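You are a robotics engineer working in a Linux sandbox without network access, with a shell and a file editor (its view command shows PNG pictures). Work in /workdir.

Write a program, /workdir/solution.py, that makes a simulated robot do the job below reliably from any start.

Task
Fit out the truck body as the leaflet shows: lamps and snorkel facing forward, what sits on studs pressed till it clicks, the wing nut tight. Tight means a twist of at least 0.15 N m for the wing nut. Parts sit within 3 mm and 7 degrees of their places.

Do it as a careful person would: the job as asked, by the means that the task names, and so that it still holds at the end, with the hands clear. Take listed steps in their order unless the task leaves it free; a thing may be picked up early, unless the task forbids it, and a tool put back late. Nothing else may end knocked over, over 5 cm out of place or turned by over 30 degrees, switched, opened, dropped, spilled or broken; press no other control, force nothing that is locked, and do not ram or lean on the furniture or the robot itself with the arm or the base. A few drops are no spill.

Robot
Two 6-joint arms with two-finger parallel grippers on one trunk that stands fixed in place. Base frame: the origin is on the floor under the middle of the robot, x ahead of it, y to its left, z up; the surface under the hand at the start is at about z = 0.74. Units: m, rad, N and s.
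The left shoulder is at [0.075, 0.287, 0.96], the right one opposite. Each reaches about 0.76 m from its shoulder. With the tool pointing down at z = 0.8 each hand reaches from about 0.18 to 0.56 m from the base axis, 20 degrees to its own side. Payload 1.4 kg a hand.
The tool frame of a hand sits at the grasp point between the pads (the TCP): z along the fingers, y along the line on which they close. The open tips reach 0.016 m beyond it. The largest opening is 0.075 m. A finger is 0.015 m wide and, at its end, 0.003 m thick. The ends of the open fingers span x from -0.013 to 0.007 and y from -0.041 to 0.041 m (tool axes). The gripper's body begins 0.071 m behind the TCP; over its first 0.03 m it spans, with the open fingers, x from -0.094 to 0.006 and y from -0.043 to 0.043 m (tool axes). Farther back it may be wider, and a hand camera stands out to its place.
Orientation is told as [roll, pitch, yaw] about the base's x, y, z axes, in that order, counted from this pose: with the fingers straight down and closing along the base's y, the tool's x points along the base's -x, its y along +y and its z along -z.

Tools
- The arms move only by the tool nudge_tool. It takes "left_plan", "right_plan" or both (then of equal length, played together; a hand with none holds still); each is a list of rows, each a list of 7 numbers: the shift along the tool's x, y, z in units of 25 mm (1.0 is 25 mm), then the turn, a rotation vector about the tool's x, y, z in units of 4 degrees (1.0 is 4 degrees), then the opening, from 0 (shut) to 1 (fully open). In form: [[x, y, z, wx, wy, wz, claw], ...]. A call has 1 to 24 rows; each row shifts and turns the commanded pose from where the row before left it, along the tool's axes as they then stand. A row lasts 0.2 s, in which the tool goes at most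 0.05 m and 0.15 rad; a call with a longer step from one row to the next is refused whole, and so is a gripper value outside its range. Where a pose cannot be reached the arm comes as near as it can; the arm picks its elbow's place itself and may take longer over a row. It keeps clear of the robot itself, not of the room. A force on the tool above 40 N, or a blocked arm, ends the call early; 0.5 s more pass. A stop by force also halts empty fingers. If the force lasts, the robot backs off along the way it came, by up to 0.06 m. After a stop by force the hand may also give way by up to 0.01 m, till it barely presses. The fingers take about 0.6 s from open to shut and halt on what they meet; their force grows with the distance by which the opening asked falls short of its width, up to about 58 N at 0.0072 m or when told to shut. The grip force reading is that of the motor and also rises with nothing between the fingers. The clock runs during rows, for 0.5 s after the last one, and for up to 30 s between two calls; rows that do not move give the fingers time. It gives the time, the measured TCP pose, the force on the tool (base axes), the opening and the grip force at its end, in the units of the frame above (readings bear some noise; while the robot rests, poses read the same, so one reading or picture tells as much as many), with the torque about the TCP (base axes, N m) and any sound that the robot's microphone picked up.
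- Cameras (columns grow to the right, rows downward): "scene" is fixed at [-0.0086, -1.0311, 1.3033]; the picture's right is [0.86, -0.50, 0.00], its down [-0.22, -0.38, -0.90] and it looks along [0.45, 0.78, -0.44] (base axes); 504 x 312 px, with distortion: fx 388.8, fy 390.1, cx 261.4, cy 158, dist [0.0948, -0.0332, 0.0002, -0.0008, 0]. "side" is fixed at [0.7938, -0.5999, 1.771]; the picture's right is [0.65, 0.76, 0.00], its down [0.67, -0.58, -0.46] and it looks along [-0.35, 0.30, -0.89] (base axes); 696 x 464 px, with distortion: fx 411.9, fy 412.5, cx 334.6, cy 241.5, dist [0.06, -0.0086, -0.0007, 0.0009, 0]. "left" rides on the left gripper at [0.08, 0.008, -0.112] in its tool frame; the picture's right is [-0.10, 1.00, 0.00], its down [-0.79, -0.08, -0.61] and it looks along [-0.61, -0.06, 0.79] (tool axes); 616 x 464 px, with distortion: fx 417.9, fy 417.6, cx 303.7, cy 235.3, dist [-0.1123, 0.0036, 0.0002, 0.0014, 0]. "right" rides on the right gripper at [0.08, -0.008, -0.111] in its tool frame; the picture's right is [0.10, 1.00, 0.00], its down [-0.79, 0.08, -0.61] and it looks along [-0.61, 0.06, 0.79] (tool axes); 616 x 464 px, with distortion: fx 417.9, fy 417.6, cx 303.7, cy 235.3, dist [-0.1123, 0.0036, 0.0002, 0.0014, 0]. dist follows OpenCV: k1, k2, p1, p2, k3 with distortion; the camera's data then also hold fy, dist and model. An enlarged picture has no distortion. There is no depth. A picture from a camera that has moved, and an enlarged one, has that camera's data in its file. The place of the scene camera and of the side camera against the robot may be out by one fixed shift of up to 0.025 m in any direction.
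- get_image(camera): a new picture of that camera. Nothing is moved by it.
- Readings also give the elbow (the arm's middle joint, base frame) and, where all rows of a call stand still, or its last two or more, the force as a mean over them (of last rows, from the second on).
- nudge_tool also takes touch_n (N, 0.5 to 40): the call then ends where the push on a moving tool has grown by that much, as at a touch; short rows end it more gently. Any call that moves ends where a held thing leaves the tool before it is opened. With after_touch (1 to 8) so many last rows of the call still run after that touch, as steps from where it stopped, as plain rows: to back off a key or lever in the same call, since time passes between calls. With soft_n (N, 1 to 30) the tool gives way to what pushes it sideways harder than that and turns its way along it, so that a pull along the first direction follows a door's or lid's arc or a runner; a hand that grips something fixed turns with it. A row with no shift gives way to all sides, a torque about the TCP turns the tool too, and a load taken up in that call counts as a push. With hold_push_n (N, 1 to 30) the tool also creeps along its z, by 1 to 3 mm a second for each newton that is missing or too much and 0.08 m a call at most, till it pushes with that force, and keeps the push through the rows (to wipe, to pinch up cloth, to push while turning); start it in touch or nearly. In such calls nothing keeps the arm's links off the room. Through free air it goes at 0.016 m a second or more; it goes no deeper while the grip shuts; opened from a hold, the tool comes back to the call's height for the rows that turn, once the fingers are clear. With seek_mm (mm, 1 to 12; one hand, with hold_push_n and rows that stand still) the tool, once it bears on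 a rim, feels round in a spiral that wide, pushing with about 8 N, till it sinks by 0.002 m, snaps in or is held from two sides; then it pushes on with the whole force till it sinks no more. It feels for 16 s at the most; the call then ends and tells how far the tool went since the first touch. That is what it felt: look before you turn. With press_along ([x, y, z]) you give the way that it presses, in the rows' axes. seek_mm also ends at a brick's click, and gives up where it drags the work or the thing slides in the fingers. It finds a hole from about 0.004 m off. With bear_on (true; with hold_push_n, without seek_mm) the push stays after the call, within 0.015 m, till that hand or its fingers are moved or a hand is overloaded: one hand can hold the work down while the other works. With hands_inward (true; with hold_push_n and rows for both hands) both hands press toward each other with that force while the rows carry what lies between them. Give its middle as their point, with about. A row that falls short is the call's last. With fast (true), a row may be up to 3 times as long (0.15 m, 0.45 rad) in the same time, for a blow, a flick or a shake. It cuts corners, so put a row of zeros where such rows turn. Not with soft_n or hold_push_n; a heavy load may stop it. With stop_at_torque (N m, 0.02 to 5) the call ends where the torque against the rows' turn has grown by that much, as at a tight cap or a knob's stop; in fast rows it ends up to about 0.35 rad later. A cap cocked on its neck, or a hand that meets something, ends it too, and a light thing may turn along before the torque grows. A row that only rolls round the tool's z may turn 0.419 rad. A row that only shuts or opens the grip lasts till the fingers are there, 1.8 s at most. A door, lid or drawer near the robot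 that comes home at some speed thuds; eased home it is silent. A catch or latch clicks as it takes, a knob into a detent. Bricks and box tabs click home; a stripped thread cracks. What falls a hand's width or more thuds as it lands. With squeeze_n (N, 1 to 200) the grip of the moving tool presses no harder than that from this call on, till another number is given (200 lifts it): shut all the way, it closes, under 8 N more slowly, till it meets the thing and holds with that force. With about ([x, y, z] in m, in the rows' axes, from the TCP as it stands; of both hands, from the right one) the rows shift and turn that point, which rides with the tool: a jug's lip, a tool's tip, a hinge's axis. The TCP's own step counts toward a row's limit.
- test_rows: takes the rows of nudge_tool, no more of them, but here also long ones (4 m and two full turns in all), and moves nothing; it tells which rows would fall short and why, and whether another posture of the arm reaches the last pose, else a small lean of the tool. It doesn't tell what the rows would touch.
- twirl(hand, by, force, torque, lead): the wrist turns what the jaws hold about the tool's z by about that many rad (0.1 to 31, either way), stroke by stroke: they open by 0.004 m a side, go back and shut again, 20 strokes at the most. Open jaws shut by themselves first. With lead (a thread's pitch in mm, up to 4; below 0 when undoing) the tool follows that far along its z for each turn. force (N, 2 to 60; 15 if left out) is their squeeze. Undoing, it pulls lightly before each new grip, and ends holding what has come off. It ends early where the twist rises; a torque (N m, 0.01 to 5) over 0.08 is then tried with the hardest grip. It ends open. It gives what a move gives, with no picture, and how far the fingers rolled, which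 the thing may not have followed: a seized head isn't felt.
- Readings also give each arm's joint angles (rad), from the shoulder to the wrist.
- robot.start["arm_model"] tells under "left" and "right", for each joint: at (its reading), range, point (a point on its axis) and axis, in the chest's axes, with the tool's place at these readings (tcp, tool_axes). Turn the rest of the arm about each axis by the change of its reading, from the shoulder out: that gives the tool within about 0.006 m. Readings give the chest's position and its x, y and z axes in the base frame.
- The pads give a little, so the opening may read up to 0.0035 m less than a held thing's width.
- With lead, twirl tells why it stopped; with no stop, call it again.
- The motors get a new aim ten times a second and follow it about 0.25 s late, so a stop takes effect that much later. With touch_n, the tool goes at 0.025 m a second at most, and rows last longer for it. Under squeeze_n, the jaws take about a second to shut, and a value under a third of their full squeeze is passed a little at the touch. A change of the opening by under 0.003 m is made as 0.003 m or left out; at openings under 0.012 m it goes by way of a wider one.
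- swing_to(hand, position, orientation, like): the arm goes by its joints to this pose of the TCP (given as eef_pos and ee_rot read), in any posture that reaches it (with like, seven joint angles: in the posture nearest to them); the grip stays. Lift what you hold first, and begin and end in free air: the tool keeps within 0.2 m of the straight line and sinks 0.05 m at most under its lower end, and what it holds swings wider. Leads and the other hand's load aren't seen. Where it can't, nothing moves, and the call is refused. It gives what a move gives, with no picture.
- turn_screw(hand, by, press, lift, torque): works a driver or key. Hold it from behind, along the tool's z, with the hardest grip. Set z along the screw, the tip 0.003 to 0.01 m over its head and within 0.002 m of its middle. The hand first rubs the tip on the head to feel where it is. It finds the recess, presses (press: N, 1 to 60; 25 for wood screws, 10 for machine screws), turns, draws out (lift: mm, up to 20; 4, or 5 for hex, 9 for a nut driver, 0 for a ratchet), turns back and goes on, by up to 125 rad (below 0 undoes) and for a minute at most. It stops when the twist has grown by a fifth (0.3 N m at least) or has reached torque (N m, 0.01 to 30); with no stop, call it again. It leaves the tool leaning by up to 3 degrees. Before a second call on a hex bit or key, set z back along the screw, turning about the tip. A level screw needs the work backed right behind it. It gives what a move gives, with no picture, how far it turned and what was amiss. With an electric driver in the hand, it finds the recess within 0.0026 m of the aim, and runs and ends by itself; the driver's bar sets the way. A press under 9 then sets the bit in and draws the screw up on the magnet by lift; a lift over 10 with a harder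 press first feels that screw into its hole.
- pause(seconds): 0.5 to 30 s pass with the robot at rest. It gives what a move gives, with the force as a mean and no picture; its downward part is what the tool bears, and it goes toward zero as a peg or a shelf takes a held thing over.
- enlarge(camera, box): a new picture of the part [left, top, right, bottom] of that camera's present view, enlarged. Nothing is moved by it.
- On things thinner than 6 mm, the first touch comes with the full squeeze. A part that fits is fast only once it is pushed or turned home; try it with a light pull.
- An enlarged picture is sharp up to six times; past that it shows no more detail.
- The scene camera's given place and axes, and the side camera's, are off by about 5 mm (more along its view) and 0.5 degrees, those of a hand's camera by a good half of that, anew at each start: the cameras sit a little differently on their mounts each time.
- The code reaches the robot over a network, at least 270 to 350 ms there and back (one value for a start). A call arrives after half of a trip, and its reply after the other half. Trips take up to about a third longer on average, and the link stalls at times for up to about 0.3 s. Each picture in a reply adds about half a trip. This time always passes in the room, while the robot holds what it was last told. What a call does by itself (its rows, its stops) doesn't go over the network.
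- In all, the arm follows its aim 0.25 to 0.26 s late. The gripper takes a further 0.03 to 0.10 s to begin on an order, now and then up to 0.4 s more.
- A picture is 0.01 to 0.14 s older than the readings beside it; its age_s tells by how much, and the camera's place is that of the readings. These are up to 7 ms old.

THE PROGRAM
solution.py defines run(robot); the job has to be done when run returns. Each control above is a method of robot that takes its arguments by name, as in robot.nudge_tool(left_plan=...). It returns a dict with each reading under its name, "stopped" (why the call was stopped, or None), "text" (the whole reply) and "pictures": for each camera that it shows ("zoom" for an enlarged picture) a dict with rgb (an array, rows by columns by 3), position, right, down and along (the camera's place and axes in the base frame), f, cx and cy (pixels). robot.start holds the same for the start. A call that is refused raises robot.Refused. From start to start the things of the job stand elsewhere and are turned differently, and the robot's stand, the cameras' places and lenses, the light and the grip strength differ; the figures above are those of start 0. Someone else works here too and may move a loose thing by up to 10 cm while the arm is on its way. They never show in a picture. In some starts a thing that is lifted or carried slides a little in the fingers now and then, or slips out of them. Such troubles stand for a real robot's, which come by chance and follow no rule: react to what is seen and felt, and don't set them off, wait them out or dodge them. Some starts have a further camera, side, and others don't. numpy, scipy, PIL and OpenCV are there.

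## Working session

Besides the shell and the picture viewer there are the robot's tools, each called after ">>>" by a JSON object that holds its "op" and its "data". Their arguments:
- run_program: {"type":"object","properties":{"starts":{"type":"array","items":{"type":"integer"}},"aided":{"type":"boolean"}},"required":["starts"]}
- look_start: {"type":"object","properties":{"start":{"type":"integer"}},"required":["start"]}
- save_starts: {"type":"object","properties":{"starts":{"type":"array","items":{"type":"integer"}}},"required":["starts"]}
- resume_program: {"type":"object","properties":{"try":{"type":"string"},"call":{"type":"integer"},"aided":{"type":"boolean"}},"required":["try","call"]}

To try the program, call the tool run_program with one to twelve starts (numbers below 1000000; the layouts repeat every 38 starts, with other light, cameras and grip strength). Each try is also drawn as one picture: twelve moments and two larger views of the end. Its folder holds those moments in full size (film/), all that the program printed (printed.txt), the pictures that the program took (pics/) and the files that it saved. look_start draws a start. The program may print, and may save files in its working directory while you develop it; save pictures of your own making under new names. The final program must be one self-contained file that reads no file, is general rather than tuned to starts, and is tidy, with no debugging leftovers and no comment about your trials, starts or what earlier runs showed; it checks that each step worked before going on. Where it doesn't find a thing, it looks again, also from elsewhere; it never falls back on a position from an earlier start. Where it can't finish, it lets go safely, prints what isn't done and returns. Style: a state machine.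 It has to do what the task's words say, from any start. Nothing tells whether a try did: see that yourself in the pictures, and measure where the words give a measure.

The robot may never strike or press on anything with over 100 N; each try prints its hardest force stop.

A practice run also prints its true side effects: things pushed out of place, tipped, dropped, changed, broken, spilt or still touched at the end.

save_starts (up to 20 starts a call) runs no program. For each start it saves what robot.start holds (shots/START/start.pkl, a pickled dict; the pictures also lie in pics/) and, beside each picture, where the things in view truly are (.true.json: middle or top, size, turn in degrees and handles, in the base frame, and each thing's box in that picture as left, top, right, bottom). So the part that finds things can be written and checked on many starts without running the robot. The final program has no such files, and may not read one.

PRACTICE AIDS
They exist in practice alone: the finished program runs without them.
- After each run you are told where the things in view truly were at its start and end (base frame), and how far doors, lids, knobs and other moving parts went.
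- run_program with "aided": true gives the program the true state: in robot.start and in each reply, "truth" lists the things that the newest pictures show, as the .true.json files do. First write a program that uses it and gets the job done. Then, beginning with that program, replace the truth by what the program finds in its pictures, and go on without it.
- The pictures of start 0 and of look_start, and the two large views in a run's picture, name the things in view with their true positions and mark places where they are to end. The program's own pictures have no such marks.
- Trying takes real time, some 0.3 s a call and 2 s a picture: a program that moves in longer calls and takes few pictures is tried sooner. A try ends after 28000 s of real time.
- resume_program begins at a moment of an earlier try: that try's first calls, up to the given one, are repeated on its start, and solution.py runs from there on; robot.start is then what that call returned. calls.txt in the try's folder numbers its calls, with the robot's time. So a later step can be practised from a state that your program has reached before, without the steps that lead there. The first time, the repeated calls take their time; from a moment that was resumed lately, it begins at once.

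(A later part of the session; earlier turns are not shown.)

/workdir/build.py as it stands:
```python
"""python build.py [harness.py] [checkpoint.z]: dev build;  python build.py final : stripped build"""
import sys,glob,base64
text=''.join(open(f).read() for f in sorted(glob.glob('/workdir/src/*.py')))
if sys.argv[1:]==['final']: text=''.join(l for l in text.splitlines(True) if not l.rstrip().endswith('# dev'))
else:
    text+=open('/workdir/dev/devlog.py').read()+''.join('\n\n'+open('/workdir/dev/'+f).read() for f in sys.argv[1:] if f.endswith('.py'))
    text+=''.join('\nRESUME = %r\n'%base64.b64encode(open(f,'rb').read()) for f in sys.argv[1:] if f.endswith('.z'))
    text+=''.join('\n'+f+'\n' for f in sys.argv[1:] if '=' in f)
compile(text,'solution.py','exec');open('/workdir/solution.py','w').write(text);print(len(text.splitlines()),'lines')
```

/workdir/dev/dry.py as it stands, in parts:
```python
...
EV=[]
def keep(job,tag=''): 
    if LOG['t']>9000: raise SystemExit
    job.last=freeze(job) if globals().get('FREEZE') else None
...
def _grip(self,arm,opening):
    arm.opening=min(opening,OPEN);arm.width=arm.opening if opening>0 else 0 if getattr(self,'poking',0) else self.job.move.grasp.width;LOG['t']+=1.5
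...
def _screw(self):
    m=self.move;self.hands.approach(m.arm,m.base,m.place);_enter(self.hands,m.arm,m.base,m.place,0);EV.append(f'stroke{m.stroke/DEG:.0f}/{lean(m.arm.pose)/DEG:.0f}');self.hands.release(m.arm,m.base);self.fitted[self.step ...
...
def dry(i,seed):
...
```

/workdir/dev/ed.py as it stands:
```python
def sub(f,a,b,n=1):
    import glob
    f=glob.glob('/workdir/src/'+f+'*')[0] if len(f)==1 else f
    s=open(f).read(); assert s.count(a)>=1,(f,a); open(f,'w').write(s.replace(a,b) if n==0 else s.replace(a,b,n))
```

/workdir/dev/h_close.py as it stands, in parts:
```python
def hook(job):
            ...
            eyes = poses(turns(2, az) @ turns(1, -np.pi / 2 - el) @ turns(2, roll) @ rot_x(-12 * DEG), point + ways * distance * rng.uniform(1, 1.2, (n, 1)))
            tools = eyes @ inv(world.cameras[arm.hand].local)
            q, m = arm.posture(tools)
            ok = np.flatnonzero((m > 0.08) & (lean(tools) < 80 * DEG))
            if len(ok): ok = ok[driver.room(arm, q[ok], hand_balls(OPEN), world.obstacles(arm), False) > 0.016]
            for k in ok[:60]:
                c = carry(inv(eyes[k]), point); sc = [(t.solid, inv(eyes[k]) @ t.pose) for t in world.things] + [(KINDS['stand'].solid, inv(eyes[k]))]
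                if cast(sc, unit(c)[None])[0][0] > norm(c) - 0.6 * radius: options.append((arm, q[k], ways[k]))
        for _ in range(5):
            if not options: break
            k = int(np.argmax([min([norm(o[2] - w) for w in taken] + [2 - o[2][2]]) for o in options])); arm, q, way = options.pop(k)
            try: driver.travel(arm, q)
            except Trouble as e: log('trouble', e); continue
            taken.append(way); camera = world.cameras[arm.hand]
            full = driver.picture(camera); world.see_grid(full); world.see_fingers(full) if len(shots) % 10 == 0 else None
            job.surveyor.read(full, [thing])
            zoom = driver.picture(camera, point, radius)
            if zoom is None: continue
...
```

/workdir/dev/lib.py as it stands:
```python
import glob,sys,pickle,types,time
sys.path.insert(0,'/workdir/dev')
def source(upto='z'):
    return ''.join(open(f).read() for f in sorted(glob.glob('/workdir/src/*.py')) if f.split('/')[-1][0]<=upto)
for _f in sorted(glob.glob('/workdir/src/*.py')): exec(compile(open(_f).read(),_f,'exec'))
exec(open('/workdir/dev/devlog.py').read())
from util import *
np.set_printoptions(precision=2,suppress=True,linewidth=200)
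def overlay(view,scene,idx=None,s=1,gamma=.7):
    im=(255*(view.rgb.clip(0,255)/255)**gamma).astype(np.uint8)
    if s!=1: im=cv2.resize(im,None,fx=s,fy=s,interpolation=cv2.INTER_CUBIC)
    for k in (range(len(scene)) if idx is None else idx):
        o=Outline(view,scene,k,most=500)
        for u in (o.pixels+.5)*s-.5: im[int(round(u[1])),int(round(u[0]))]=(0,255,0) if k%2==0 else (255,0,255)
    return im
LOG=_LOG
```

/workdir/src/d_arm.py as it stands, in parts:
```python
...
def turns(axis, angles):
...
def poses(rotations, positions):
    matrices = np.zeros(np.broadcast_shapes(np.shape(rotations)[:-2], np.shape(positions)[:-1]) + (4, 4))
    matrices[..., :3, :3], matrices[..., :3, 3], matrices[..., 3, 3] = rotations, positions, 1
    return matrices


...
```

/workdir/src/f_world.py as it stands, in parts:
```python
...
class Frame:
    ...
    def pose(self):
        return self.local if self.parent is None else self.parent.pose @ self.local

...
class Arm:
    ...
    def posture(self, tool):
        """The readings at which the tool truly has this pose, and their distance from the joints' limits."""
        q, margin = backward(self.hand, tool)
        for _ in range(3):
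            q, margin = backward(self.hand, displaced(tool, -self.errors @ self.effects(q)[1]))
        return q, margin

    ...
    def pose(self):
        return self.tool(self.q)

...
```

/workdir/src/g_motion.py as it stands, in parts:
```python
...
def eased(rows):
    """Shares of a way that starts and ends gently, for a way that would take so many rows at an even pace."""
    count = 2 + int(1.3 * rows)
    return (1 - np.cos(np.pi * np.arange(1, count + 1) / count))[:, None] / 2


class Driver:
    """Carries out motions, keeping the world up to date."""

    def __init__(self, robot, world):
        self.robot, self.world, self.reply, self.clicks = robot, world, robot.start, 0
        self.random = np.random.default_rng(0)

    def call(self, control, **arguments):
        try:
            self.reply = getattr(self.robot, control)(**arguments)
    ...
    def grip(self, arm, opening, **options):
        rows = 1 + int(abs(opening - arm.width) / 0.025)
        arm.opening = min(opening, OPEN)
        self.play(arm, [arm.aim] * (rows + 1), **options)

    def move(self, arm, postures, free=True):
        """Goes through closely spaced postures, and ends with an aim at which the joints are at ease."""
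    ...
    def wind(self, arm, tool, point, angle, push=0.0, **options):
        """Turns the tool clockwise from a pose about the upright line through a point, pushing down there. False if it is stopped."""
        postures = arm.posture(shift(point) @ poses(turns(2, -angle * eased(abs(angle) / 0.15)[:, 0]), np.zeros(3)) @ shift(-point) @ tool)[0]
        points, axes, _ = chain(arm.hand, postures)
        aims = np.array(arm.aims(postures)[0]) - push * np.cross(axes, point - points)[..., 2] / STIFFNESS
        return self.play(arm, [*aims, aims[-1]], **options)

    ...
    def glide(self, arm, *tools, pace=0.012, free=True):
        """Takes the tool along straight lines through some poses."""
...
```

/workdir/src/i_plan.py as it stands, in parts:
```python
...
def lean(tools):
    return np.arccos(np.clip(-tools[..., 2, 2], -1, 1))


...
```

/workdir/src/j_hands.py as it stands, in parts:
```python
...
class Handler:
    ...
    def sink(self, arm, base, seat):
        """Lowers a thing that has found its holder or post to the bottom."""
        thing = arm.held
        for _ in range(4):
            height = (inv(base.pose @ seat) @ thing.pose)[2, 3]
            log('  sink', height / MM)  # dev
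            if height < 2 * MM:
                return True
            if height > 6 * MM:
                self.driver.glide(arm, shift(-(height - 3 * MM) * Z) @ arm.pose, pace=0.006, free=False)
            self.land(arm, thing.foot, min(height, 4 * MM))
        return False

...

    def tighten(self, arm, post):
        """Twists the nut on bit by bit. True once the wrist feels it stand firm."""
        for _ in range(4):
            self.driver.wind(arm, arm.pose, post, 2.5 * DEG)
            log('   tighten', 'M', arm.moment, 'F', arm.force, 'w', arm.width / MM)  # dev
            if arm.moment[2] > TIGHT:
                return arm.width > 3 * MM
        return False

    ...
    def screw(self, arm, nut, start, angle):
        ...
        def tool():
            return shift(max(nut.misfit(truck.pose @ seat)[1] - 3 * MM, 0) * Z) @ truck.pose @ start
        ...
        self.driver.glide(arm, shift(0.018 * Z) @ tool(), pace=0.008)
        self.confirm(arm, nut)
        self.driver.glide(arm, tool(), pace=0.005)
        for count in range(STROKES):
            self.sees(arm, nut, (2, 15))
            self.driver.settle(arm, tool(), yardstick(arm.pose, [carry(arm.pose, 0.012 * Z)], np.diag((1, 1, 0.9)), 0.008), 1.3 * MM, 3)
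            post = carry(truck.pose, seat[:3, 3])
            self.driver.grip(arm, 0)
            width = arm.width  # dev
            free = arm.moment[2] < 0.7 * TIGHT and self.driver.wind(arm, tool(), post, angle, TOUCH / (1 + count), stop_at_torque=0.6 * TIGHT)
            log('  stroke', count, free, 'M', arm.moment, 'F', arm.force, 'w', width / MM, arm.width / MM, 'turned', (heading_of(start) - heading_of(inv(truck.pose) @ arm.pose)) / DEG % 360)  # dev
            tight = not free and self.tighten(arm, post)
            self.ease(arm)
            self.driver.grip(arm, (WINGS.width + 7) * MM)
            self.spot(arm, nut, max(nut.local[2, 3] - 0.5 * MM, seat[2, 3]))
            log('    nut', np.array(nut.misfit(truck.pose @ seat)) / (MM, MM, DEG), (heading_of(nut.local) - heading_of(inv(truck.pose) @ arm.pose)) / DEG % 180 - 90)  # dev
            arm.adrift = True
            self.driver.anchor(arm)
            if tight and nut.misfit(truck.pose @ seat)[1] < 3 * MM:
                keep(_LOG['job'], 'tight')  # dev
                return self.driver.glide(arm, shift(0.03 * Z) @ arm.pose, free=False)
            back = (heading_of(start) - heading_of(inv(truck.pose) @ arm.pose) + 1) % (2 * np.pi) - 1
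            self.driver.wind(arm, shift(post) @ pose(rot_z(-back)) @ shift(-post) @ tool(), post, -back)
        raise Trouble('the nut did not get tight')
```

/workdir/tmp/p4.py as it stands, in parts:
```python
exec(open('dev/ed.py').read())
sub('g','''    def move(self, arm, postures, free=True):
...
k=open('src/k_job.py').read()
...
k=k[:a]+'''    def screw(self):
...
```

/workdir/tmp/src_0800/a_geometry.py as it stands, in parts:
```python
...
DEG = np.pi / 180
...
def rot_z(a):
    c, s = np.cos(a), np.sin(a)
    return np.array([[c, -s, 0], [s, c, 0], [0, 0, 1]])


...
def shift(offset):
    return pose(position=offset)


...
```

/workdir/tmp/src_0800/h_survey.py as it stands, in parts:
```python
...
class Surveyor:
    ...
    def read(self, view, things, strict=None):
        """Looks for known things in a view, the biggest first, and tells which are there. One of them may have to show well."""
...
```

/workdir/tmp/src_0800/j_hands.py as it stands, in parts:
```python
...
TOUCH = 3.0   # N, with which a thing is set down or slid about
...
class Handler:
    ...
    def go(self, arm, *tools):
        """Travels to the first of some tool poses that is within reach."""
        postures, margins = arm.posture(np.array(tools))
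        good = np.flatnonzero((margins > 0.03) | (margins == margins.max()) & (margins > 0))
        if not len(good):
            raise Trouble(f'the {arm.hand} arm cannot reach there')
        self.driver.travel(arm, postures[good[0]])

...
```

```bash
cd /workdir; cat > tmp/e.py <<'E'
exec(open('dev/ed.py').read())
sub('j', """            width = arm.width  # dev
            free = arm.moment[2] < 0.7 * TIGHT and self.driver.wind(arm, tool(), post, angle, TOUCH / (1 + count), stop_at_torque=0.6 * TIGHT)
""", """            width = arm.width  # dev
            free = self.stroke(arm, tool(), post, angle, TOUCH / (1 + count))
""")
sub('j', """    def tighten(self, arm, post):
""", """    def stroke(self, arm, tool, post, angle, push):
        \"\"\"Turns the nut by an angle, in two halves. False if it resists.\"\"\"
        for done in (0, angle / 2):
            if arm.moment[2] > 0.8 * TIGHT or not self.driver.wind(arm, wound(tool, post, done), post, angle / 2, push, stop_at_torque=0.85 * TIGHT):
                return False
        return arm.moment[2] < 0.8 * TIGHT

    def tighten(self, arm, post):
""")
sub('j', "self.driver.wind(arm, shift(post) @ pose(rot_z(-back)) @ shift(-post) @ tool(), post, -back)", "self.driver.wind(arm, wound(tool(), post, back), post, -back)")
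sub('j', "        for _ in range(4):\n            self.driver.wind(arm, arm.pose, post, 2.5 * DEG)", "        for _ in range(5):\n            self.driver.wind(arm, arm.pose, post, 3 * DEG)")
sub('g', """        postures = arm.posture(shift(point) @ poses(turns(2, -angle * eased(abs(angle) / 0.15)[:, 0]), np.zeros(3)) @ shift(-point) @ tool)[0]
""", """        postures = arm.posture(wound(tool, point, angle * eased(abs(angle) / 0.15)[:, 0]))[0]
""")
sub('g', """class Driver:
""", """def wound(tool, point, angle):
    \"\"\"A pose turned clockwise about the upright line through a point.\"\"\"
    return poses(turns(2, -angle), point) @ shift(-point) @ tool


class Driver:
""")
sub('g', "Turns the tool clockwise from a pose about the upright line through a point, pushing down there.", "Winds the tool on from a pose about a point, pushing down there.")
E
python tmp/e.py; cat dev/dry.py; cat src/h_survey.py
```

```text
exec(open('/workdir/dev/lib.py').read())
import os;os.chdir('/workdir/tmp');LOG['file']=open('/dev/null','w');LOG['cases']=False
LAY=pickle.load(open('/workdir/L.pkl','rb'))
START=pickle.load(open('/workdir/shots/0/start.pkl','rb'))
def layout(i,seed=None):
    W=World(START)
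    for n,p in LAY[i]: Thing(W,n,p,spread_of(1,1))
    if seed is not None:
        rng=np.random.default_rng(seed*100+i)
        for a in W.arms.values(): a.errors[:-6]=(rng.normal(size=len(a.DOUBTS))*a.DOUBTS)[:-6]
    return W


# ---- a dry run: the real job with ideal motion and no pictures
EV=[]
def keep(job,tag=''): 
    if LOG['t']>9000: raise SystemExit
    job.last=freeze(job) if globals().get('FREEZE') else None
def truly(t): return ''
def _move(self,arm,postures,free=True):
    P=np.array(postures);W=self.world;job=self.job
    if len(P):
        if slack(P).min()<-0.035: log('LIMIT',arm.hand,slack(P).min());EV.append('limit')
        P=P.clip(LOWEST,HIGHEST)
        balls=self.bulk(arm);n=len(hand_balls(0))
        obs=[t for t in W.things if not t.rides_on(arm)]
        for t in obs:
            own=job.move is not None and t is job.move.thing and arm.opening==0
            c=clearance(placed(arm.tool(P),balls[:n]),[(t.solid,t.pose)],0).min() if not own else 1
            c2=clearance(placed(arm.tool(P),balls[n:]),[(t.solid,t.pose)],0).min() if len(balls)>n and not getattr(self,'seating',0) else 1
            if c<-0.0008 or c2<-0.0025: log('HIT',arm.hand,t.name,c/MM,c2/MM);EV.append('hit:'+t.name)
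        if shyness(forward(arm.hand,P)).min()<-0.004: log('SHY',shyness(forward(arm.hand,P)).min()/MM);EV.append('shy')
        if self.elbow_room(arm,P,balls).min()<-0.01: log('ARMS',self.elbow_room(arm,P,balls).min()/MM);EV.append('arms')
        arm.q=arm.aim=P[-1];arm.read=forward(arm.hand,arm.q);LOG['t']+=.2*len(P)+1.5
Driver.move=_move
Driver.anchor=lambda self,arm:None
def _play(self,arm,aims,**o): return True
Driver.play=_play
def _grip(self,arm,opening):
    arm.opening=min(opening,OPEN);arm.width=arm.opening if opening>0 else 0 if getattr(self,'poking',0) else self.job.move.grasp.width;LOG['t']+=1.5
Driver.grip=_grip
def jump(driver,arm,tool):
    q,m=arm.posture(tool);driver.move(arm,[q])
def _settle(self,arm,goal,rows,within,tries=8): jump(self,arm,goal);LOG['t']+=4
Driver.settle=_settle
def _look(self,camera,things,*a): LOG['t']+=1;return {t:True for t in things}
Surveyor.look=_look
Surveyor.survey=lambda self:None
Surveyor.search=lambda self:None
World.fuse=lambda *a,**k:None
def _land(self,arm,point,drop,force=0): jump(self.driver,arm,shift(-drop*Z)@arm.pose)
Handler.land=_land
def _enter(self,arm,base,seat,attempt):
    self.hover(arm,base,seat,0);self.driver.seating=1;jump(self.driver,arm,base.pose@seat@inv(arm.held.local));self.driver.seating=0;return True
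Handler.enter=_enter
def _press(self,arm,point): self.driver.clicks+=1;return True
Handler.press=_press
def _poke(self,arm,thing,tool):
    self.driver.poking=1;self.driver.grip(arm,0);self.driver.poking=0
    self.go(arm,*[shift(h*Z)@thing.pose@tool for h in (.03,.02)]);self.driver.glide(arm,thing.pose@tool);self.driver.glide(arm,shift(.025*Z)@arm.pose,free=False);self.driver.clicks+=1
Handler.poke=_poke
def _tow(self,arm,truck,goal):
    hold=inv(truck.pose)@arm.pose
    for p in slide(truck.pose,goal,.015):
        truck.local=p;jump(self.driver,arm,p@hold)
        for t in self.world.things:
            if t.parent is None and t is not truck and clearance(placed(t.pose,t.solid.balls),[(truck.solid,p)],0)<0: EV.append('bulldoze:'+t.name)
    EV.append('tow');self.back_off(arm)
Handler.tow=_tow
def _screw(self):
    m=self.move;self.hands.approach(m.arm,m.base,m.place);_enter(self.hands,m.arm,m.base,m.place,0);EV.append(f'stroke{m.stroke/DEG:.0f}/{lean(m.arm.pose)/DEG:.0f}');self.hands.release(m.arm,m.base);self.fitted[self.step]=m.thing;return self.choose
Job.screw=_screw
_log=log
def log(*a):
    if a[0] in('TROUBLE',): EV.append(f'[{a[1]}: {a[2]}]')
    if a[0]=='PUT': EV.append('put:'+a[1])
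    if a[0]=='PLAN' and len(a)>5: LOG['worst']=max(LOG.get('worst',(0,'')),(round(min(a[5]-a[7],99),1),a[1]))
    if a[0]=='BERTH' and norm(a[1]-a[2])>0: EV.append(f'{a[1]}->{a[2]}')
    if a[0]=='PLAN rescue': EV.append('rescue:'+a[1])
    _log(*a)
_route=Driver.route
def route2(self,arm,goal,margin=.022):
    r=_route(self,arm,goal,margin)
    if margin<.02 and r is not None: EV.append(f'lax{margin*1000:.0f}')
    if r is None and margin<.006:
        LOG['nr']=LOG.get('nr',0)+1
        open(f'/workdir/tmp/nr_{LOG["id"]}_{LOG["nr"]}.z','wb').write(freeze((self.world,arm.hand,goal)))
    return r
Driver.route=route2
def dry(i,seed):
    LOG['id']=f'{i}_{seed}';LOG['nr']=0
    EV.clear();LOG['t']=0;LOG['worst']=(0,'');LOG['file']=open(f'/workdir/tmp/dry{i}_{seed}.txt','w',buffering=1);t0=time.time()
    job=Job(types.SimpleNamespace(start={}),layout(i,seed));job.driver.job=job;job.driver.reply={'left_finger_force':0,'right_finger_force':0}
    try:
        with contextlib.redirect_stdout(None): job.run(job.survey)
    except SystemExit: pass
    ev=[f'{k}{"*"+str(n) if n>1 else ""}' for k,n in collections.Counter(e for e in EV if not e.startswith('put:')).items()]
    print(i,'OK ' if len(job.fitted)==17 and not sum(job.failures.values()) else 'BAD',len(job.fitted),f'{time.time()-t0:.0f}s t{LOG["t"]:.0f} puts',sum(e.startswith('put:') for e in EV),'P'*('put:pallet' in EV),LOG['worst'][1],LOG['worst'][0],' '.join(ev),flush=True)
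    return job
if __name__=='__main__':
    for a in sys.argv[2:]:
        for i in range(int(a.split('-')[0]),int(a.split('-')[-1])+1): dry(i,int(sys.argv[1]))


# ---------------------------------------------------------------- finding things

# paints by which things are noticed: the kinds that show each, how high it lies (mm), and its least and most area (mm2)
SIGNS = {
    'orange': (('board',), 19, 900, 4500), 'green': (('case',), 20, 600, 4500), 'blue': (('water can',), 25, 200, 2600),
    'teal': (('cooler',), 15, 100, 2600), 'yellow': (('lamp',), 14, 70, 420), 'brass': (('nut',), 7, 50, 520),
    'red': (('fuel can', 'winch', 'extinguisher'), 20, 50, 2600), 'white': (('tyre', 'cooler'), 33, 700, 2600),
    'black': (('rack', 'tyre', 'snorkel'), 12, 400, 30000), 'steel': (('bull bar',), 20, 1000, 16000),
    'wood': (('pallet',), 8, 2500, 7000),
}
WORKSPACE = np.array([(0.14, -0.85), (0.86, 0.75)])
NEEDED = collections.Counter([name for name, _, _ in JOB] + ['truck', 'pallet'])
CELLS = np.mgrid[0.18:0.8:0.05, -0.75:0.6:0.05, TABLE_Z + 0.01:1:1].reshape(3, -1).T
PALLET_Z = TABLE_Z + 12 * MM


def coverage(view, scene, index):
    """How much the pixels that a shape of a scene would cover speak for it: their mean, and their area."""
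    shape, place = scene[index]
    corners = view.pixels(carry(place, shape.corners))
    low, high = corners.min(0).clip(0, view.size - 1), corners.max(0).clip(0, view.size - 1)
    pixels = low + (high - low) * (np.indices((36, 36)).reshape(2, -1).T + 0.5) / 36
    _, which, _, paint, _ = cast(scene, view.rays(pixels))
    own = which == index
    if not own.any():
        return 0.0, 0.0
    tones = tone(view.colours(pixels[own]))
    odds = (likeness(tones, paint[own]) + 0.03) / np.maximum(likeness(tones, 0), 0.1)
    return np.log(odds).mean(), own.mean() * (high - low).prod() * (carry(place, shape.middle)[2] / view.focus[0]) ** 2


def glints(view):
    """Where sharp streaks without colour lie, as polished tubes make them, filled in."""
    streaks = cv2.GaussianBlur(sum(view.sharpness), (0, 0), 2) > 1.0
    return cv2.dilate(streaks.astype(np.uint8), np.ones((7, 7), np.uint8)) > 0


class Surveyor:
    """Takes pictures and brings the world up to date with them."""

    def __init__(self, driver):
        self.driver, self.world, self.random = driver, driver.world, driver.random

    def read(self, view, things, strict=None):
        """Looks for known things in a view, the biggest first, and tells which are there. One of them may have to show well."""
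        eye = inv(view.camera.pose @ view.offset)
        sizes = {}
        for thing in things:
            middle = carry(eye, thing.middle)
            size = thing.solid.radius / max(middle[2], 0.02)
            if middle[2] > -thing.solid.radius and view.holds(view.pixels(middle), -1.5 * size * view.focus[0]):
                sizes[thing] = size
        return {thing: self.world.see(view, thing, 0.58 if thing is strict else 0.45) for thing in sorted(sizes, key=sizes.get, reverse=True)}

    def look(self, camera, things, around=None, radius=0.0, strict=None):
        view = self.driver.picture(camera, around, radius)
        if view is None:
            return {}
        if camera.parent is not None and (around is None or radius > 0.06):
            self.world.see_grid(view)
        seen = self.read(view, things, strict)
        snap(self.world, view, things)  # dev
        return seen

    def taken(self, view):
        """The pixels of a view that the hands, the robot's stand and known things other than the pallet account for."""
        eye = view.camera.pose @ view.offset
        scene = self.world.scene(eye)
        if view.taken[0] != len(scene):
            coarse = np.stack(np.meshgrid(np.arange(1.5, view.size[0], 4), np.arange(1.5, view.size[1], 4)), -1)
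            _, which, _, paint, _ = cast(scene, view.rays(coarse.reshape(-1, 2)))
            hits = ((which >= 0) & (paint != PAINT_INDEX['wood'])).reshape(coarse.shape[:2]).astype(np.uint8)
            if view.camera.parent is not None:
                hits[view.rays(coarse)[..., 1] > 0.27] = 1
            view.taken = len(scene), cv2.dilate(cv2.resize(hits, tuple(view.size), interpolation=cv2.INTER_NEAREST), np.ones((9, 9), np.uint8))
        return view.taken[1]

    def spots(self, view, paint, height, least, most):
        """Places where a paint shows and nothing known accounts for it."""
        eye = view.camera.pose @ view.offset
        mask = glints(view) if paint == 'steel' else view.like(PAINT_INDEX[paint]) > np.maximum(0.25, view.like(0))
        mask = mask.astype(np.uint8)
        if paint != 'steel':
            mask = cv2.morphologyEx(mask, cv2.MORPH_OPEN, np.ones((3, 3), np.uint8))
        mask &= 1 - self.taken(view)
        _, _, sizes, centres = cv2.connectedComponentsWithStats(cv2.morphologyEx(mask, cv2.MORPH_CLOSE, np.ones((5, 5), np.uint8)))
        level = inv(eye) @ shift(Z * (TABLE_Z + height * MM))
        points = on_plane(level, view.rays(centres[1:])) + Z * (TABLE_Z + height * MM)
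        areas = sizes[1:, 4] * (norm(points - eye[:3, 3], axis=1) / view.focus[0] / MM) ** 2
        good = (areas > least) & (areas < most) & (points[:, :2] > WORKSPACE[0]).all(1) & (points[:, :2] < WORKSPACE[1]).all(1)
        return points[good][np.argsort(-areas[good])]

    def identify(self, view, names, spot, height=TABLE_Z):
        """The likeliest of some kinds near a spot: its name, its pose, and how good the likeness is; or None."""
        eye = view.camera.pose @ view.offset
        keep_case('identify', self.world, view, names=names, spot=spot, height=height)  # dev
        scene, trials, best = self.world.scene(eye) + [None], [], None
        blur = self.world.spread_between(None, view.camera)
        for name in names:
            kind = KINDS[name]
            step = (15 if kind.solid.radius > 0.04 else 22.5) * DEG
            fallen = any(thing.name == name for thing in self.world.lost) and name != 'truck'
            for rest, yaw in [(rest, yaw) for rest in (kind.lies if fallen else kind.rests)
                              for yaw in np.arange(0, 2 * np.pi / (kind.folds if abs(rest[2, 2]) > 0.9 else 1) - 1e-6, step)]:
                middle = carry(resting(kind.solid, rest, spot, height), kind.solid.middle)
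                along_ray = spot + (spot - eye[:3, 3]) * (middle[2] - spot[2]) / (spot[2] - eye[2, 3])
                place = resting(kind.solid, rot_z(yaw) @ rest, along_ray, height)
                scene[-1] = (kind.solid, inv(eye) @ place)
                spread = lying_spread(kind.solid, place, 3 + (0.3 if name == 'bull bar' else 0.17) * kind.solid.radius / MM, 8, kind.wobble)
                guess, score = search(view, scene, len(scene) - 1, spread, effort=0.4)
                trials.append((score, name, guess))
        trials.sort(key=lambda trial: -trial[0])
        for name in names:
            kind = KINDS[name]
            for _, _, guess in [trial for trial in trials if trial[1] == name][:6]:
                scene[-1] = (kind.solid, guess)
                change = adjoint(inv(view.offset @ guess))
                spread = lying_spread(kind.solid, eye @ guess, 4, 6, kind.wobble) + change @ blur @ change.T
                guess = search(view, scene, len(scene) - 1, spread)[0]
                match = Match(view, scene, len(scene) - 1, spread, guess)
                scene[-1] = (kind.solid, match.place)
                likely, area = coverage(view, scene, len(scene) - 1)
                worth = likely * area + 0.01 * (match.quality - 0.35) * match.length
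                if match.length > 1.5 * kind.solid.radius and (best is None or worth > best[0]):
                    best = worth, name, eye @ match.place, match.quality, likely
        if best is None:
            return None
        _, name, place, quality, likely = best
        solid = KINDS[name].solid
        points = carry(inv(eye) @ place, solid.balls[:, :3])
        shown = (view.holds(view.pixels(points)) & (cast(scene[:-1], unit(points))[0] > norm(points, axis=1))).mean()
        room = clearance(placed(place, solid.balls), [(thing.solid, thing.pose) for thing in self.world.things] + [STAND], 0)
        log('  identify', view.camera.name, names, spot, name, 'q', quality, 'l', likely, 'shown', shown, 'room', room / MM, carry(place, solid.middle))  # dev
        _LOG['identify'] = name, place, quality, likely, shown, room  # dev
        if quality > (0.45 if name == 'truck' else 0.58) and likely > 0 and shown > (0.3 if name == 'truck' else 0.7) and room > -0.003:
            return name, place

    def enter(self, view, name, place, height=TABLE_Z):
        """Adds a thing that a view shows to the world."""
        kind = KINDS[name]
        place = settled(kind, place, height)
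        thing = self.world.admit(name, place, lying_spread(kind.solid, place, 2, 2, kind.wobble) if name != 'truck' else lying_spread(kind.solid, place, 30, 3, 0.03))
        self.world.see(view, thing, 0.3)
        return thing

    def find_truck(self, view):
        for spot in self.spots(view, 'tan', 85, 12000, 200000)[:2]:
            found = self.identify(view, ('truck',), spot)
            if found:
                return self.enter(view, *found)

    def find_leaflet(self, view):
        """The leaflet stands behind the truck; it is known by its dense print on white."""
        light = view.tones[..., 0]
        busy = cv2.blur(np.abs(light - cv2.blur(light, (3, 3))), (7, 7)) > 0.012
        paper = cv2.dilate(((light > PAINT_TONES[0, 0] + 0.1) & (np.abs(view.tones[..., 1:]).max(-1) < 0.05)).astype(np.uint8), np.ones((7, 7)))
        printed = (busy * paper).astype(np.float32)
        across, up = np.mgrid[-1.2:1.21:0.1, -0.14:1.15:0.08].reshape(2, -1)
        points, inside = MM * np.c_[149 * up, 212 * across, 260 * up], (np.abs(across) < 1.01) & (up > 0) & (up < 1)
        eye, random = view.camera.pose @ view.offset, np.random.default_rng(0)
        open_to_view = 1 - self.taken(view).astype(np.float32)
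        trials, scale = np.c_[self.world.named('truck')[0].middle[None, :2] + (0.22, 0), 0], np.array([0.08, 0.12, 0.12])
        for _ in range(7):
            trials = (trials[:, None] + scale * random.normal(size=(len(trials), 1500 // len(trials), 3))).reshape(-1, 3)
            places = poses(turns(2, trials[:, 2]), np.c_[trials[:, :2], np.full(len(trials), TABLE_Z)])
            pixels = view.pixels(placed(inv(eye) @ places, np.c_[points, 0 * up])[..., :3]).astype(np.float32)
            votes = cv2.remap((printed - 0.45) * open_to_view, pixels, None, cv2.INTER_NEAREST)
            scores = votes @ np.where(inside, 1, -0.6) / inside.sum() - 0.1 * trials[:, 2] ** 2
            trials, scale = trials[np.argsort(-scores)[:15]], 0.6 * scale
        log('  leaflet', trials[0], scores.max())  # dev
        if scores.max() > 0.15:
            place = places[scores.argmax()]
            return Thing(self.world, 'leaflet', place, lying_spread(KINDS['leaflet'].solid, place, 8, 2, 0.03))

    def missing(self):
        return [name for name, count in NEEDED.items() if len(self.world.named(name)) < count]

    def discover(self, view):
        """Looks closely at each spot in a view that may be a missing thing."""
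        if 'truck' in self.missing() and not self.find_truck(view):
            return
        fallen = [thing.name for thing in self.world.lost if thing.name in ('lamp', 'winch')]
        for paint, (names, *limits) in [*SIGNS.items(), ('black', (fallen, 10, 150, 1200))]:
            tried = []
            while set(names) & set(self.missing()) and len(tried) < 5:
                spots = [spot for spot in self.spots(view, paint, *limits) if all(norm(spot - old) > 0.012 for old in tried)]
                if not spots:
                    break
                tried.append(spots[0])
                wanted = [name for name in names if name in self.missing()]
                close = self.driver.picture(view.camera, spots[0], 0.015 + 1.3 * max(KINDS[name].solid.radius for name in wanted))
                on_pallet = paint == 'orange' and all(norm(pallet.middle - spots[0]) < 0.045 for pallet in self.world.named('pallet'))
                height = PALLET_Z if on_pallet else TABLE_Z
                found = self.identify(close, names, spots[0], height)
                if found and found[0] in wanted:
                    self.enter(close, *found, height)
                snap(self.world, close)  # dev
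        boards = self.world.named('board')
        if 'pallet' in self.missing() and len(boards) == 2:
            place = pose(boards[0].pose[:3, :3], np.r_[(boards[0].middle + boards[1].middle)[:2] / 2, TABLE_Z])
            self.world.see(view, Thing(self.world, 'pallet', place, lying_spread(KINDS['pallet'].solid, place, 4, 2, 0.03)))

    def sights(self, arm, postures, points):
        """For each posture, how well the hand's camera would show each of some points, 0 to 1."""
        camera = self.world.cameras[arm.hand]
        eyes = arm.tool(postures) @ camera.local
        local = (points - eyes[:, None, :3, 3]) @ eyes[:, :3, :3]
        pixels, distance = camera.pixels(local), norm(local, axis=-1)
        shown = (local[..., 2] > 0.05) & ((pixels > 45) & (pixels < camera.size - 45)).all(-1)
        hand = [(PALM, inv(camera.local))] + [(shape, inv(camera.local) @ shift(side * Y * (arm.width / 2 - 0.004))) for shape, side in zip(FINGERS, SIDES)]
        shown[shown] = (cast(hand, unit(local[shown]))[1] < 0) & (cast(hand, unit(local[shown]) + 0.07 * Y)[1] < 0)
        rows, columns = np.nonzero(shown)
        rising = unit(eyes[rows, :3, 3] - points[columns])
        ray = points[columns, None] + rising[:, None] * np.arange(0.012, 0.25, 0.025)[:, None]
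        big = [(thing.solid, thing.pose) for thing in self.world.things if thing.name in ('truck', 'leaflet')] + self.world.obstacles()[-1:]
        shown[rows, columns] = (clearance(np.concatenate([ray, 0 * ray[..., :1]], -1), big, 0, 0.005) > 0.004) & (rising[:, 2] > 0.5)
        return shown * np.clip(0.45 / distance, 0, 1)

    def vantage(self, arm, points, weights):
        """A posture high over the table from which the hand's camera shows the most of some points, and how well it does."""
        swivel, out, height, lean, roll = self.random.uniform((-1.3, 0.12, 0.96, -0.6, -2), (1.3, 0.55, 1.12, 0.5, 2), (400, 5)).T
        spots = SHOULDERS[arm.hand] * (1, 1, 0) + np.c_[out * np.cos(swivel), out * np.sin(swivel), height]
        postures, margins = arm.posture(poses(turns(2, swivel) @ turns(1, lean) @ DOWN @ turns(2, roll), spots))
        postures = postures[(margins > 0.08) & (np.abs(spots[:, 1]) < 0.7) & (spots[:, 1] * SHOULDERS[arm.hand][1] > -0.02)]
        postures = postures[self.driver.room(arm, postures, hand_balls(OPEN), self.world.obstacles(arm), False) > 0.039]
        sights = self.sights(arm, postures, points)
        best = (sights @ weights / (3 + norm(postures - arm.q, axis=1))).argmax()
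        return postures[best], sights[best]

    def scan(self, points, weights, most):
        """Takes the hands' cameras round to show some points till nothing is missing."""
        for _ in range(most):
            if not self.missing() or weights.max() < 0.1:
                return
            options = [(arm, *self.vantage(arm, points, weights)) for arm in self.world.arms.values() if arm.held is None]
            arm, posture, sight = max(options, key=lambda option: option[2] @ weights)
            log('scan', arm.hand, posture, sight @ weights, weights.sum(), self.missing())  # dev
            weights = weights * (1 - 0.85 * sight)
            try:
                self.driver.travel(arm, posture)
            except Trouble as trouble:
                log('  trouble', trouble)  # dev
                continue
            self.take_in(self.driver.picture(self.world.cameras[arm.hand]))
            if 'truck' in self.missing() or not self.world.named('leaflet'):
                self.overview()

    def take_in(self, view):
        if view.camera.parent is not None:
            self.world.see_grid(view)
        self.read(view, self.world.things)
        self.discover(view)
        snap(self.world, view)  # dev

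    def overview(self):
        """Looks for the truck and the leaflet with the fixed cameras."""
        for camera in self.world.cameras.values():
            if camera.parent is None:
                view = self.driver.picture(camera)
                if self.world.named('truck'):
                    self.world.see(view, self.world.named('truck')[0])
                if (self.world.named('truck') or self.find_truck(view)) and not self.world.named('leaflet'):
                    self.find_leaflet(view)
                snap(self.world, view)  # dev

    def search(self):
        """Looks for what is missing, first of all round the places where things were lost."""
        if 'truck' in self.missing():
            self.overview()
        places = np.reshape([thing.middle for thing in self.world.lost], (-1, 3))
        self.scan(CELLS, 0.15 + 3 * np.exp(-0.5 * (cdist(CELLS[:, :2], places[:, :2]) / 0.08) ** 2).sum(1), 12)

    def survey(self):
        self.overview()
        for hand in HANDS:
            view = self.driver.picture(self.world.cameras[hand])
            self.world.see_fingers(view)
            self.take_in(view)
        self.scan(CELLS, np.exp(-0.5 * (((CELLS[:, :2] - (0.3, -0.1)) / (0.27, 0.5)) ** 2).sum(1)), 24)
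```

```bash
cd /workdir; cat dev/lib.py; python - <<'E'
s=open('dev/dry.py').read()
i=s.index('def _screw(self):'); j=s.index('_log=log')
s=s[:i]+'''def _screw(self,arm,nut,start,angle):
    truck=nut.parent;self.driver.grip(arm,.043);tool=truck.pose@start
    self.go(arm,*[shift(h*Z)@tool for h in (.045,.03,.022)]);self.driver.glide(arm,tool)
    post=nut.pose[:3,3];self.driver.move(arm,arm.posture(wound(tool,post,np.linspace(0,angle,9)))[0])
    EV.append(f'stroke{angle/DEG:.0f}/{lean(arm.pose)/DEG:.0f}');self.driver.glide(arm,shift(.03*Z)@arm.pose,free=False)
Handler.screw=_screw
'''+s[j:]
s=s.replace("def _grip(self,arm,opening):","def _grip(self,arm,opening,**o):").replace("def keep(job,tag=''): \n","def keep(job,tag=''):\n")
open('dev/dry.py','w').write(s)
E
python build.py; export OMP_NUM_THREADS=1; (python -m cProfile -o /workdir/tmp/p0.prof dev/dry.py 1 2 > tmp/o0.txt 2>&1 &  python -m cProfile -o /workdir/tmp/p1.prof dev/dry.py 1 5 > tmp/o1.txt 2>&1; wait); sleep 5; cat tmp/o0.txt tmp/o1.txt; cat > dev/prof.py <<'E'
import pstats,sys
s=pstats.Stats(*sys.argv[2:]);n=int(sys.argv[1])
rows=[(v[3],v[2],v[1],k) for k,v in s.stats.items()]
print('total',round(s.total_tt))
own=[r for r in rows if 'site-packages' not in r[3][0] and r[3][0]!='~' and 'lib/python' not in r[3][0]]
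print(' | '.join(f'{k[2]}:{k[1]} {c:.0f}/{t:.0f} n{m}' for c,t,m,k in sorted(own,reverse=True)[:n]))
print(' | '.join(f'{k[2][-40:]} {t:.0f} n{m}' for c,t,m,k in sorted(rows,key=lambda r:-r[1])[:n//2]))
E
python dev/prof.py 40 tmp/p0.prof tmp/p1.prof
```

```text
import glob,sys,pickle,types,time
sys.path.insert(0,'/workdir/dev')
def source(upto='z'):
    return ''.join(open(f).read() for f in sorted(glob.glob('/workdir/src/*.py')) if f.split('/')[-1][0]<=upto)
for _f in sorted(glob.glob('/workdir/src/*.py')): exec(compile(open(_f).read(),_f,'exec'))
exec(open('/workdir/dev/devlog.py').read())
from util import *
np.set_printoptions(precision=2,suppress=True,linewidth=200)
def overlay(view,scene,idx=None,s=1,gamma=.7):
    im=(255*(view.rgb.clip(0,255)/255)**gamma).astype(np.uint8)
    if s!=1: im=cv2.resize(im,None,fx=s,fy=s,interpolation=cv2.INTER_CUBIC)
    for k in (range(len(scene)) if idx is None else idx):
        o=Outline(view,scene,k,most=500)
        for u in (o.pixels+.5)*s-.5: im[int(round(u[1])),int(round(u[0]))]=(0,255,0) if k%2==0 else (255,0,255)
    return im
LOG=_LOG
3102 lines
2 BAD 16 205s t1795 puts 12  lamp 4.8 [ 0.41 -0.04]->[0.42 0.16] rescue:fuel can tow*2 rescue:board*6 [choose: no free place for the board was found]*6 rescue:nut stroke180/6
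5 BAD 16 175s t2570 puts 22 P nut 99 [ 0.51 -0.02]->[ 0.44 -0.08] tow*2 rescue:lamp [choose: no way to move the nut was found]*6
total 382
<module>:1 383/0 n2 | dry:93 380/0 n2 | run:17 375/0 n2 | choose:54 310/0 n84 | costs:83 192/11 n13134 | route:147 170/7 n78 | clearance:164 168/63 n89230 | efforts:101 163/0 n11790 | bring:192 158/0 n70 | berth:242 152/0 n17 | tightness:70 112/0 n12551 | ease:227 93/0 n357 | rough_grasps:114 91/0 n33 | distance:156 90/19 n107979 | rough_grasps:117 90/4 n33 | cost:246 61/0 n1343 | fitting:110 53/1 n62 | <genexpr>:248 50/0 n4108 | reach:236 50/0 n2765 | placed:126 42/37 n317288 | strain:48 41/3 n26268 | rescue:176 35/0 n9 | strokes:106 31/0 n1344 | travel:243 31/0 n143 | go:17 30/0 n139 | sweep:27 26/10 n238460 | route2:85 26/0 n166 | route:212 26/1 n166 | room:194 23/0 n1553 | cramped:214 22/0 n1363 | clear:75 19/0 n12 | aside:201 19/0 n8 | effects:144 19/2 n51151 | fetch:92 19/0 n66 | take:47 17/0 n70 | chain:32 16/6 n80709 | grasps:98 16/1 n29 | _move:20 15/0 n796 | carry:69 14/14 n908290 | backward:55 14/8 n62697
clearance 63 n89230 | y.ndimage._nd_image.geometric_transform> 44 n107979 | placed 37 n317288 | ethod 'reduce' of 'numpy.ufunc' objects> 31 n2910946 | distance 19 n107979 | carry 14 n908290 | costs 11 n13134 | sweep 10 n238460 | _clip 9 n323803 | backward 8 n62697 | route 7 n78 | norm 7 n273287 | <built-in method numpy.array> 7 n986170 | chain 6 n80709 | turns 6 n550136 | rough_grasps 4 n33 | stack 4 n263319 | _broadcast_to 4 n369221 | od 'nonzero' of 'numpy.ndarray' objects> 4 n726592 | strain 3 n26268
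```

```bash
cd /workdir; cp -r src tmp/src_0930; cat src/a_geometry.py; grep -n "\.distance(\|\.sweep(\|hand_balls(\|placed(" src/*.py | grep -v "^src/[dgi]" | cut -c1-160
```

```text
"""Fits out a model truck body as its leaflet shows, with two arms that are guided by their hand cameras."""
import collections
import contextlib
import dataclasses
import functools
import itertools

import cv2
import numpy as np
from scipy import ndimage
from scipy.linalg import block_diag
from scipy.sparse.csgraph import dijkstra
from scipy.spatial import ConvexHull
from scipy.spatial.distance import cdist
from scipy.spatial.transform import Rotation

MM = 1e-3
DEG = np.pi / 180
TABLE_Z = 0.74
X, Y, Z = np.eye(3)
inv = np.linalg.inv
norm = np.linalg.norm


# ---------------------------------------------------------------- poses

def rot_x(a):
    c, s = np.cos(a), np.sin(a)
    return np.array([[1, 0, 0], [0, c, -s], [0, s, c]])


def rot_y(a):
    c, s = np.cos(a), np.sin(a)
    return np.array([[c, 0, s], [0, 1, 0], [-s, 0, c]])


def rot_z(a):
    c, s = np.cos(a), np.sin(a)
    return np.array([[c, -s, 0], [s, c, 0], [0, 0, 1]])


def rot_of(vector):
    return cv2.Rodrigues(np.array(vector, float))[0]


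def vector_of(rotation):
    return Rotation.from_matrix(rotation).as_rotvec()


def pose(rotation=np.eye(3), position=(0, 0, 0)):
    matrix = np.eye(4)
    matrix[:3, :3], matrix[:3, 3] = rotation, position
    return matrix


def shift(offset):
    return pose(position=offset)


def pose_of(step):
    """The pose of a six-vector: a shift and a rotation vector."""
    return pose(rot_of(step[3:]), step[:3])


def step_of(matrix):
    return np.r_[matrix[:3, 3], vector_of(matrix[:3, :3])]


def carry(matrix, points):
    return np.asarray(points) @ matrix[:3, :3].T + matrix[:3, 3]


def unit(vector):
    return vector / (norm(vector, axis=-1, keepdims=True) + 1e-12)


def skew(v):
    return np.array([[0, -v[2], v[1]], [v[2], 0, -v[0]], [-v[1], v[0], 0]])


def adjoint(matrix):
    """Takes a small step in the axes of a pose to the same step in the axes of its parent."""
    rotation = matrix[:3, :3]
    return np.block([[rotation, skew(matrix[:3, 3]) @ rotation], [np.zeros((3, 3)), rotation]])


def gap(a, b):
    """Distance and angle between two poses."""
    step = step_of(inv(a) @ b)
    return norm(step[:3]), norm(step[3:])


def apart(a, b, distance, angle):
    return (np.array(gap(a, b)) > (distance, angle)).any()


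# ---------------------------------------------------------------- convex solids (corner points in mm)

def box(xs, ys, zs):
    return np.array(list(itertools.product(xs, ys, zs)), float)


def rounded(corners, radius):
    """A body with eight corners whose edges are rounded off."""
    outward = np.sign(corners - corners.mean(0))
    arcs = unit(box((0, 1), (0, 1), (0, 1))[1:])
    return (corners[:, None] + radius * outward[:, None] * (arcs - 1)).reshape(-1, 3)


def prism(outline, axis, ends):
    return np.array([np.insert(np.array(point, float), axis, end) for point in outline for end in ends])


def lathe(profile, axis=2, at=(0, 0, 0), sides=24):
    """A body of revolution from (radius, height) pairs."""
    angles = (np.arange(sides) + 0.5) * 2 * np.pi / sides
    grow = 2 / (1 + np.cos(np.pi / sides))
    rings = [prism(grow * radius * np.c_[np.cos(angles), np.sin(angles)], axis, (height,)) for radius, height in profile]
    return np.vstack(rings) + at


def disc(radius, ends, axis=2, at=(0, 0, 0), sides=24):
    return lathe([(radius, end) for end in ends], axis, at, sides)


def rod(start, end, radius):
    start, end = np.array(start, float), np.array(end, float)
    along = unit(end - start)
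    across = unit(np.cross(along, (0.8, 0.59, 0.1)))
    return disc(radius, (0, norm(end - start)), sides=10) @ np.array([across, np.cross(along, across), along]) + start


def hoop(half, top, foot, bend, radius, axis, at):
    """The rods of an upright hoop that spans the given axis."""
    side = [(half, foot)] + [(half - bend + bend * np.cos(a), top - bend + bend * np.sin(a))
                             for a in np.linspace(0, np.pi / 2, 4)]
    path = [np.eye(3)[axis] * u + Z * v + at for u, v in side + [(-u, v) for u, v in side[::-1]]]
    return [rod(a, b, radius) for a, b in zip(path, path[1:])]


class Hull:
    """A convex solid: its planes and its edges."""

    def __init__(self, corners):
        self.corners = corners * MM
        hull = ConvexHull(self.corners)
        self.planes = np.unique(hull.equations.round(7), axis=0)
        self.middle = (self.corners.min(0) + self.corners.max(0)) / 2
        self.radius = norm(self.corners - self.middle, axis=1).max()
        normals = hull.equations[:, :3]
        edges = [(*np.delete(hull.simplices[face], k), face, other)
                 for face, others in enumerate(hull.neighbors) for k, other in enumerate(others)
                 if other > face and normals[face] @ normals[other] < 0.9999]
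        edges = np.array(edges)
        self.ends, self.sides = edges[:, :2], normals[edges[:, 2:]]


class Shape:
    """A thing's look: convex pieces, each (corners, paint, edges). Edges is 'all', 'outline' or 'none'."""

    def __init__(self, pieces):
        self.hulls = [Hull(piece[0]) for piece in pieces]
        self.paints = [piece[1] for piece in pieces]
        self.middles = np.array([hull.middle for hull in self.hulls])
        self.radii = np.array([hull.radius for hull in self.hulls])
        self.corners = np.vstack([hull.corners for hull in self.hulls])
        self.middle = (self.corners.min(0) + self.corners.max(0)) / 2
        self.radius = norm(self.corners - self.middle, axis=1).max()
        first = np.cumsum([0] + [len(hull.corners) for hull in self.hulls])
        shown = [k for k, piece in enumerate(pieces) if piece[2] != 'none'] or [0]
        self.ends = np.vstack([self.hulls[k].ends + first[k] for k in shown])
        self.sides = np.vstack([self.hulls[k].sides for k in shown])
        self.piece = np.concatenate([np.full(len(self.hulls[k].ends), k) for k in shown])
        creased = np.array([piece[2] == 'all' for piece in pieces])[self.piece]
        self.crease = creased & ((self.sides[:, 0] * self.sides[:, 1]).sum(1) < 0.75)

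    def cast(self, eye, rays):
        """For unit rays from one point: distance, piece and face normal of the first hit."""
        depth, piece, normal = np.full(len(rays), np.inf), np.full(len(rays), -1), np.zeros((len(rays), 3))
        offsets = self.middles - eye
        along = offsets @ rays.T
        near = ((offsets ** 2).sum(1)[:, None] - along ** 2 < self.radii[:, None] ** 2) & (along > -self.radii[:, None])
        for k in np.flatnonzero(near.any(1)):
            which, planes = np.flatnonzero(near[k]), self.hulls[k].planes
            slope = rays[which] @ planes[:, :3].T + 1e-12
            reach = -(planes[:, :3] @ eye + planes[:, 3]) / slope
            entries = np.where(slope < 0, reach, -np.inf)
            face = entries.argmax(1)
            entry = entries[np.arange(len(which)), face]
            hit = (entry > 0) & (entry < np.where(slope > 0, reach, np.inf).min(1)) & (entry < depth[which])
            depth[which[hit]], piece[which[hit]], normal[which[hit]] = entry[hit], k, planes[face[hit], :3]
        return depth, piece, normal
src/e_parts.py:29:        balls = hand_balls(min(self.width + wider, OPEN))
src/e_parts.py:32:        return placed(self.tool, np.vstack([balls] + [balls[leading] - (0, 0, back, 0) for back in (0.006, 0.012, 0.02, 0.03, 0.04)]))
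src/e_parts.py:41:        self.sweeps = np.array([grasp.sweep(6 * MM) for grasp in self], np.float32)
src/e_parts.py:111:        free = clearance(np.array([grasp.sweep(5 * MM, 0) for grasp in grasps], np.float32), [(self.solid, np.eye(4))], -1) > 0.3 * MM
src/e_parts.py:114:        free = clearance(placed(faces, FINGER_FACE), [(self.solid, np.eye(4))], -1, MM).min(1) > 0.2 * MM
src/e_parts.py:126:        depths = self.solid.distance(placed(tools, pad)[..., :3].reshape(-1, 3)).reshape(len(tools), len(across), 9)
src/e_parts.py:142:        return Grasps(Grasp(shut, shift(Z * ((self.crown[2] + 1.5) * MM - placed(tool, FINGER_BALLS)[:, 2].min())) @ tool) for tool in tools)
src/f_world.py:153:        return displaced(tool, self.errors @ effects)
src/f_world.py:159:            q, margin = backward(self.hand, displaced(tool, -self.errors @ self.effects(q)[1]))
src/f_world.py:172:        return np.vstack([placed(self.pose, hand_balls(self.width)), link_balls(self.hand, self.q)])
src/f_world.py:175:def displaced(tools, steps):
src/h_survey.py:134:        room = clearance(placed(place, solid.balls), [(thing.solid, thing.pose) for thing in self.world.things] + [STAND], 0)
src/h_survey.py:168:            pixels = view.pixels(placed(inv(eye) @ places, np.c_[points, 0 * up])[..., :3]).astype(np.float32)
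src/h_survey.py:227:        postures = postures[self.driver.room(arm, postures, hand_balls(OPEN), self.world.obstacles(arm), False) > 0.039]
src/j_hands.py:44:        rooms = clearance(placed(thing.pose, np.array([grasp.sweep(wider) for wider in widers])), self.world.obstacles(), TABLE_Z - MM, 0.01)
src/j_hands.py:99:            q, before = arm.posture(displaced(place, lead) @ hold)[0], arm.pose
```

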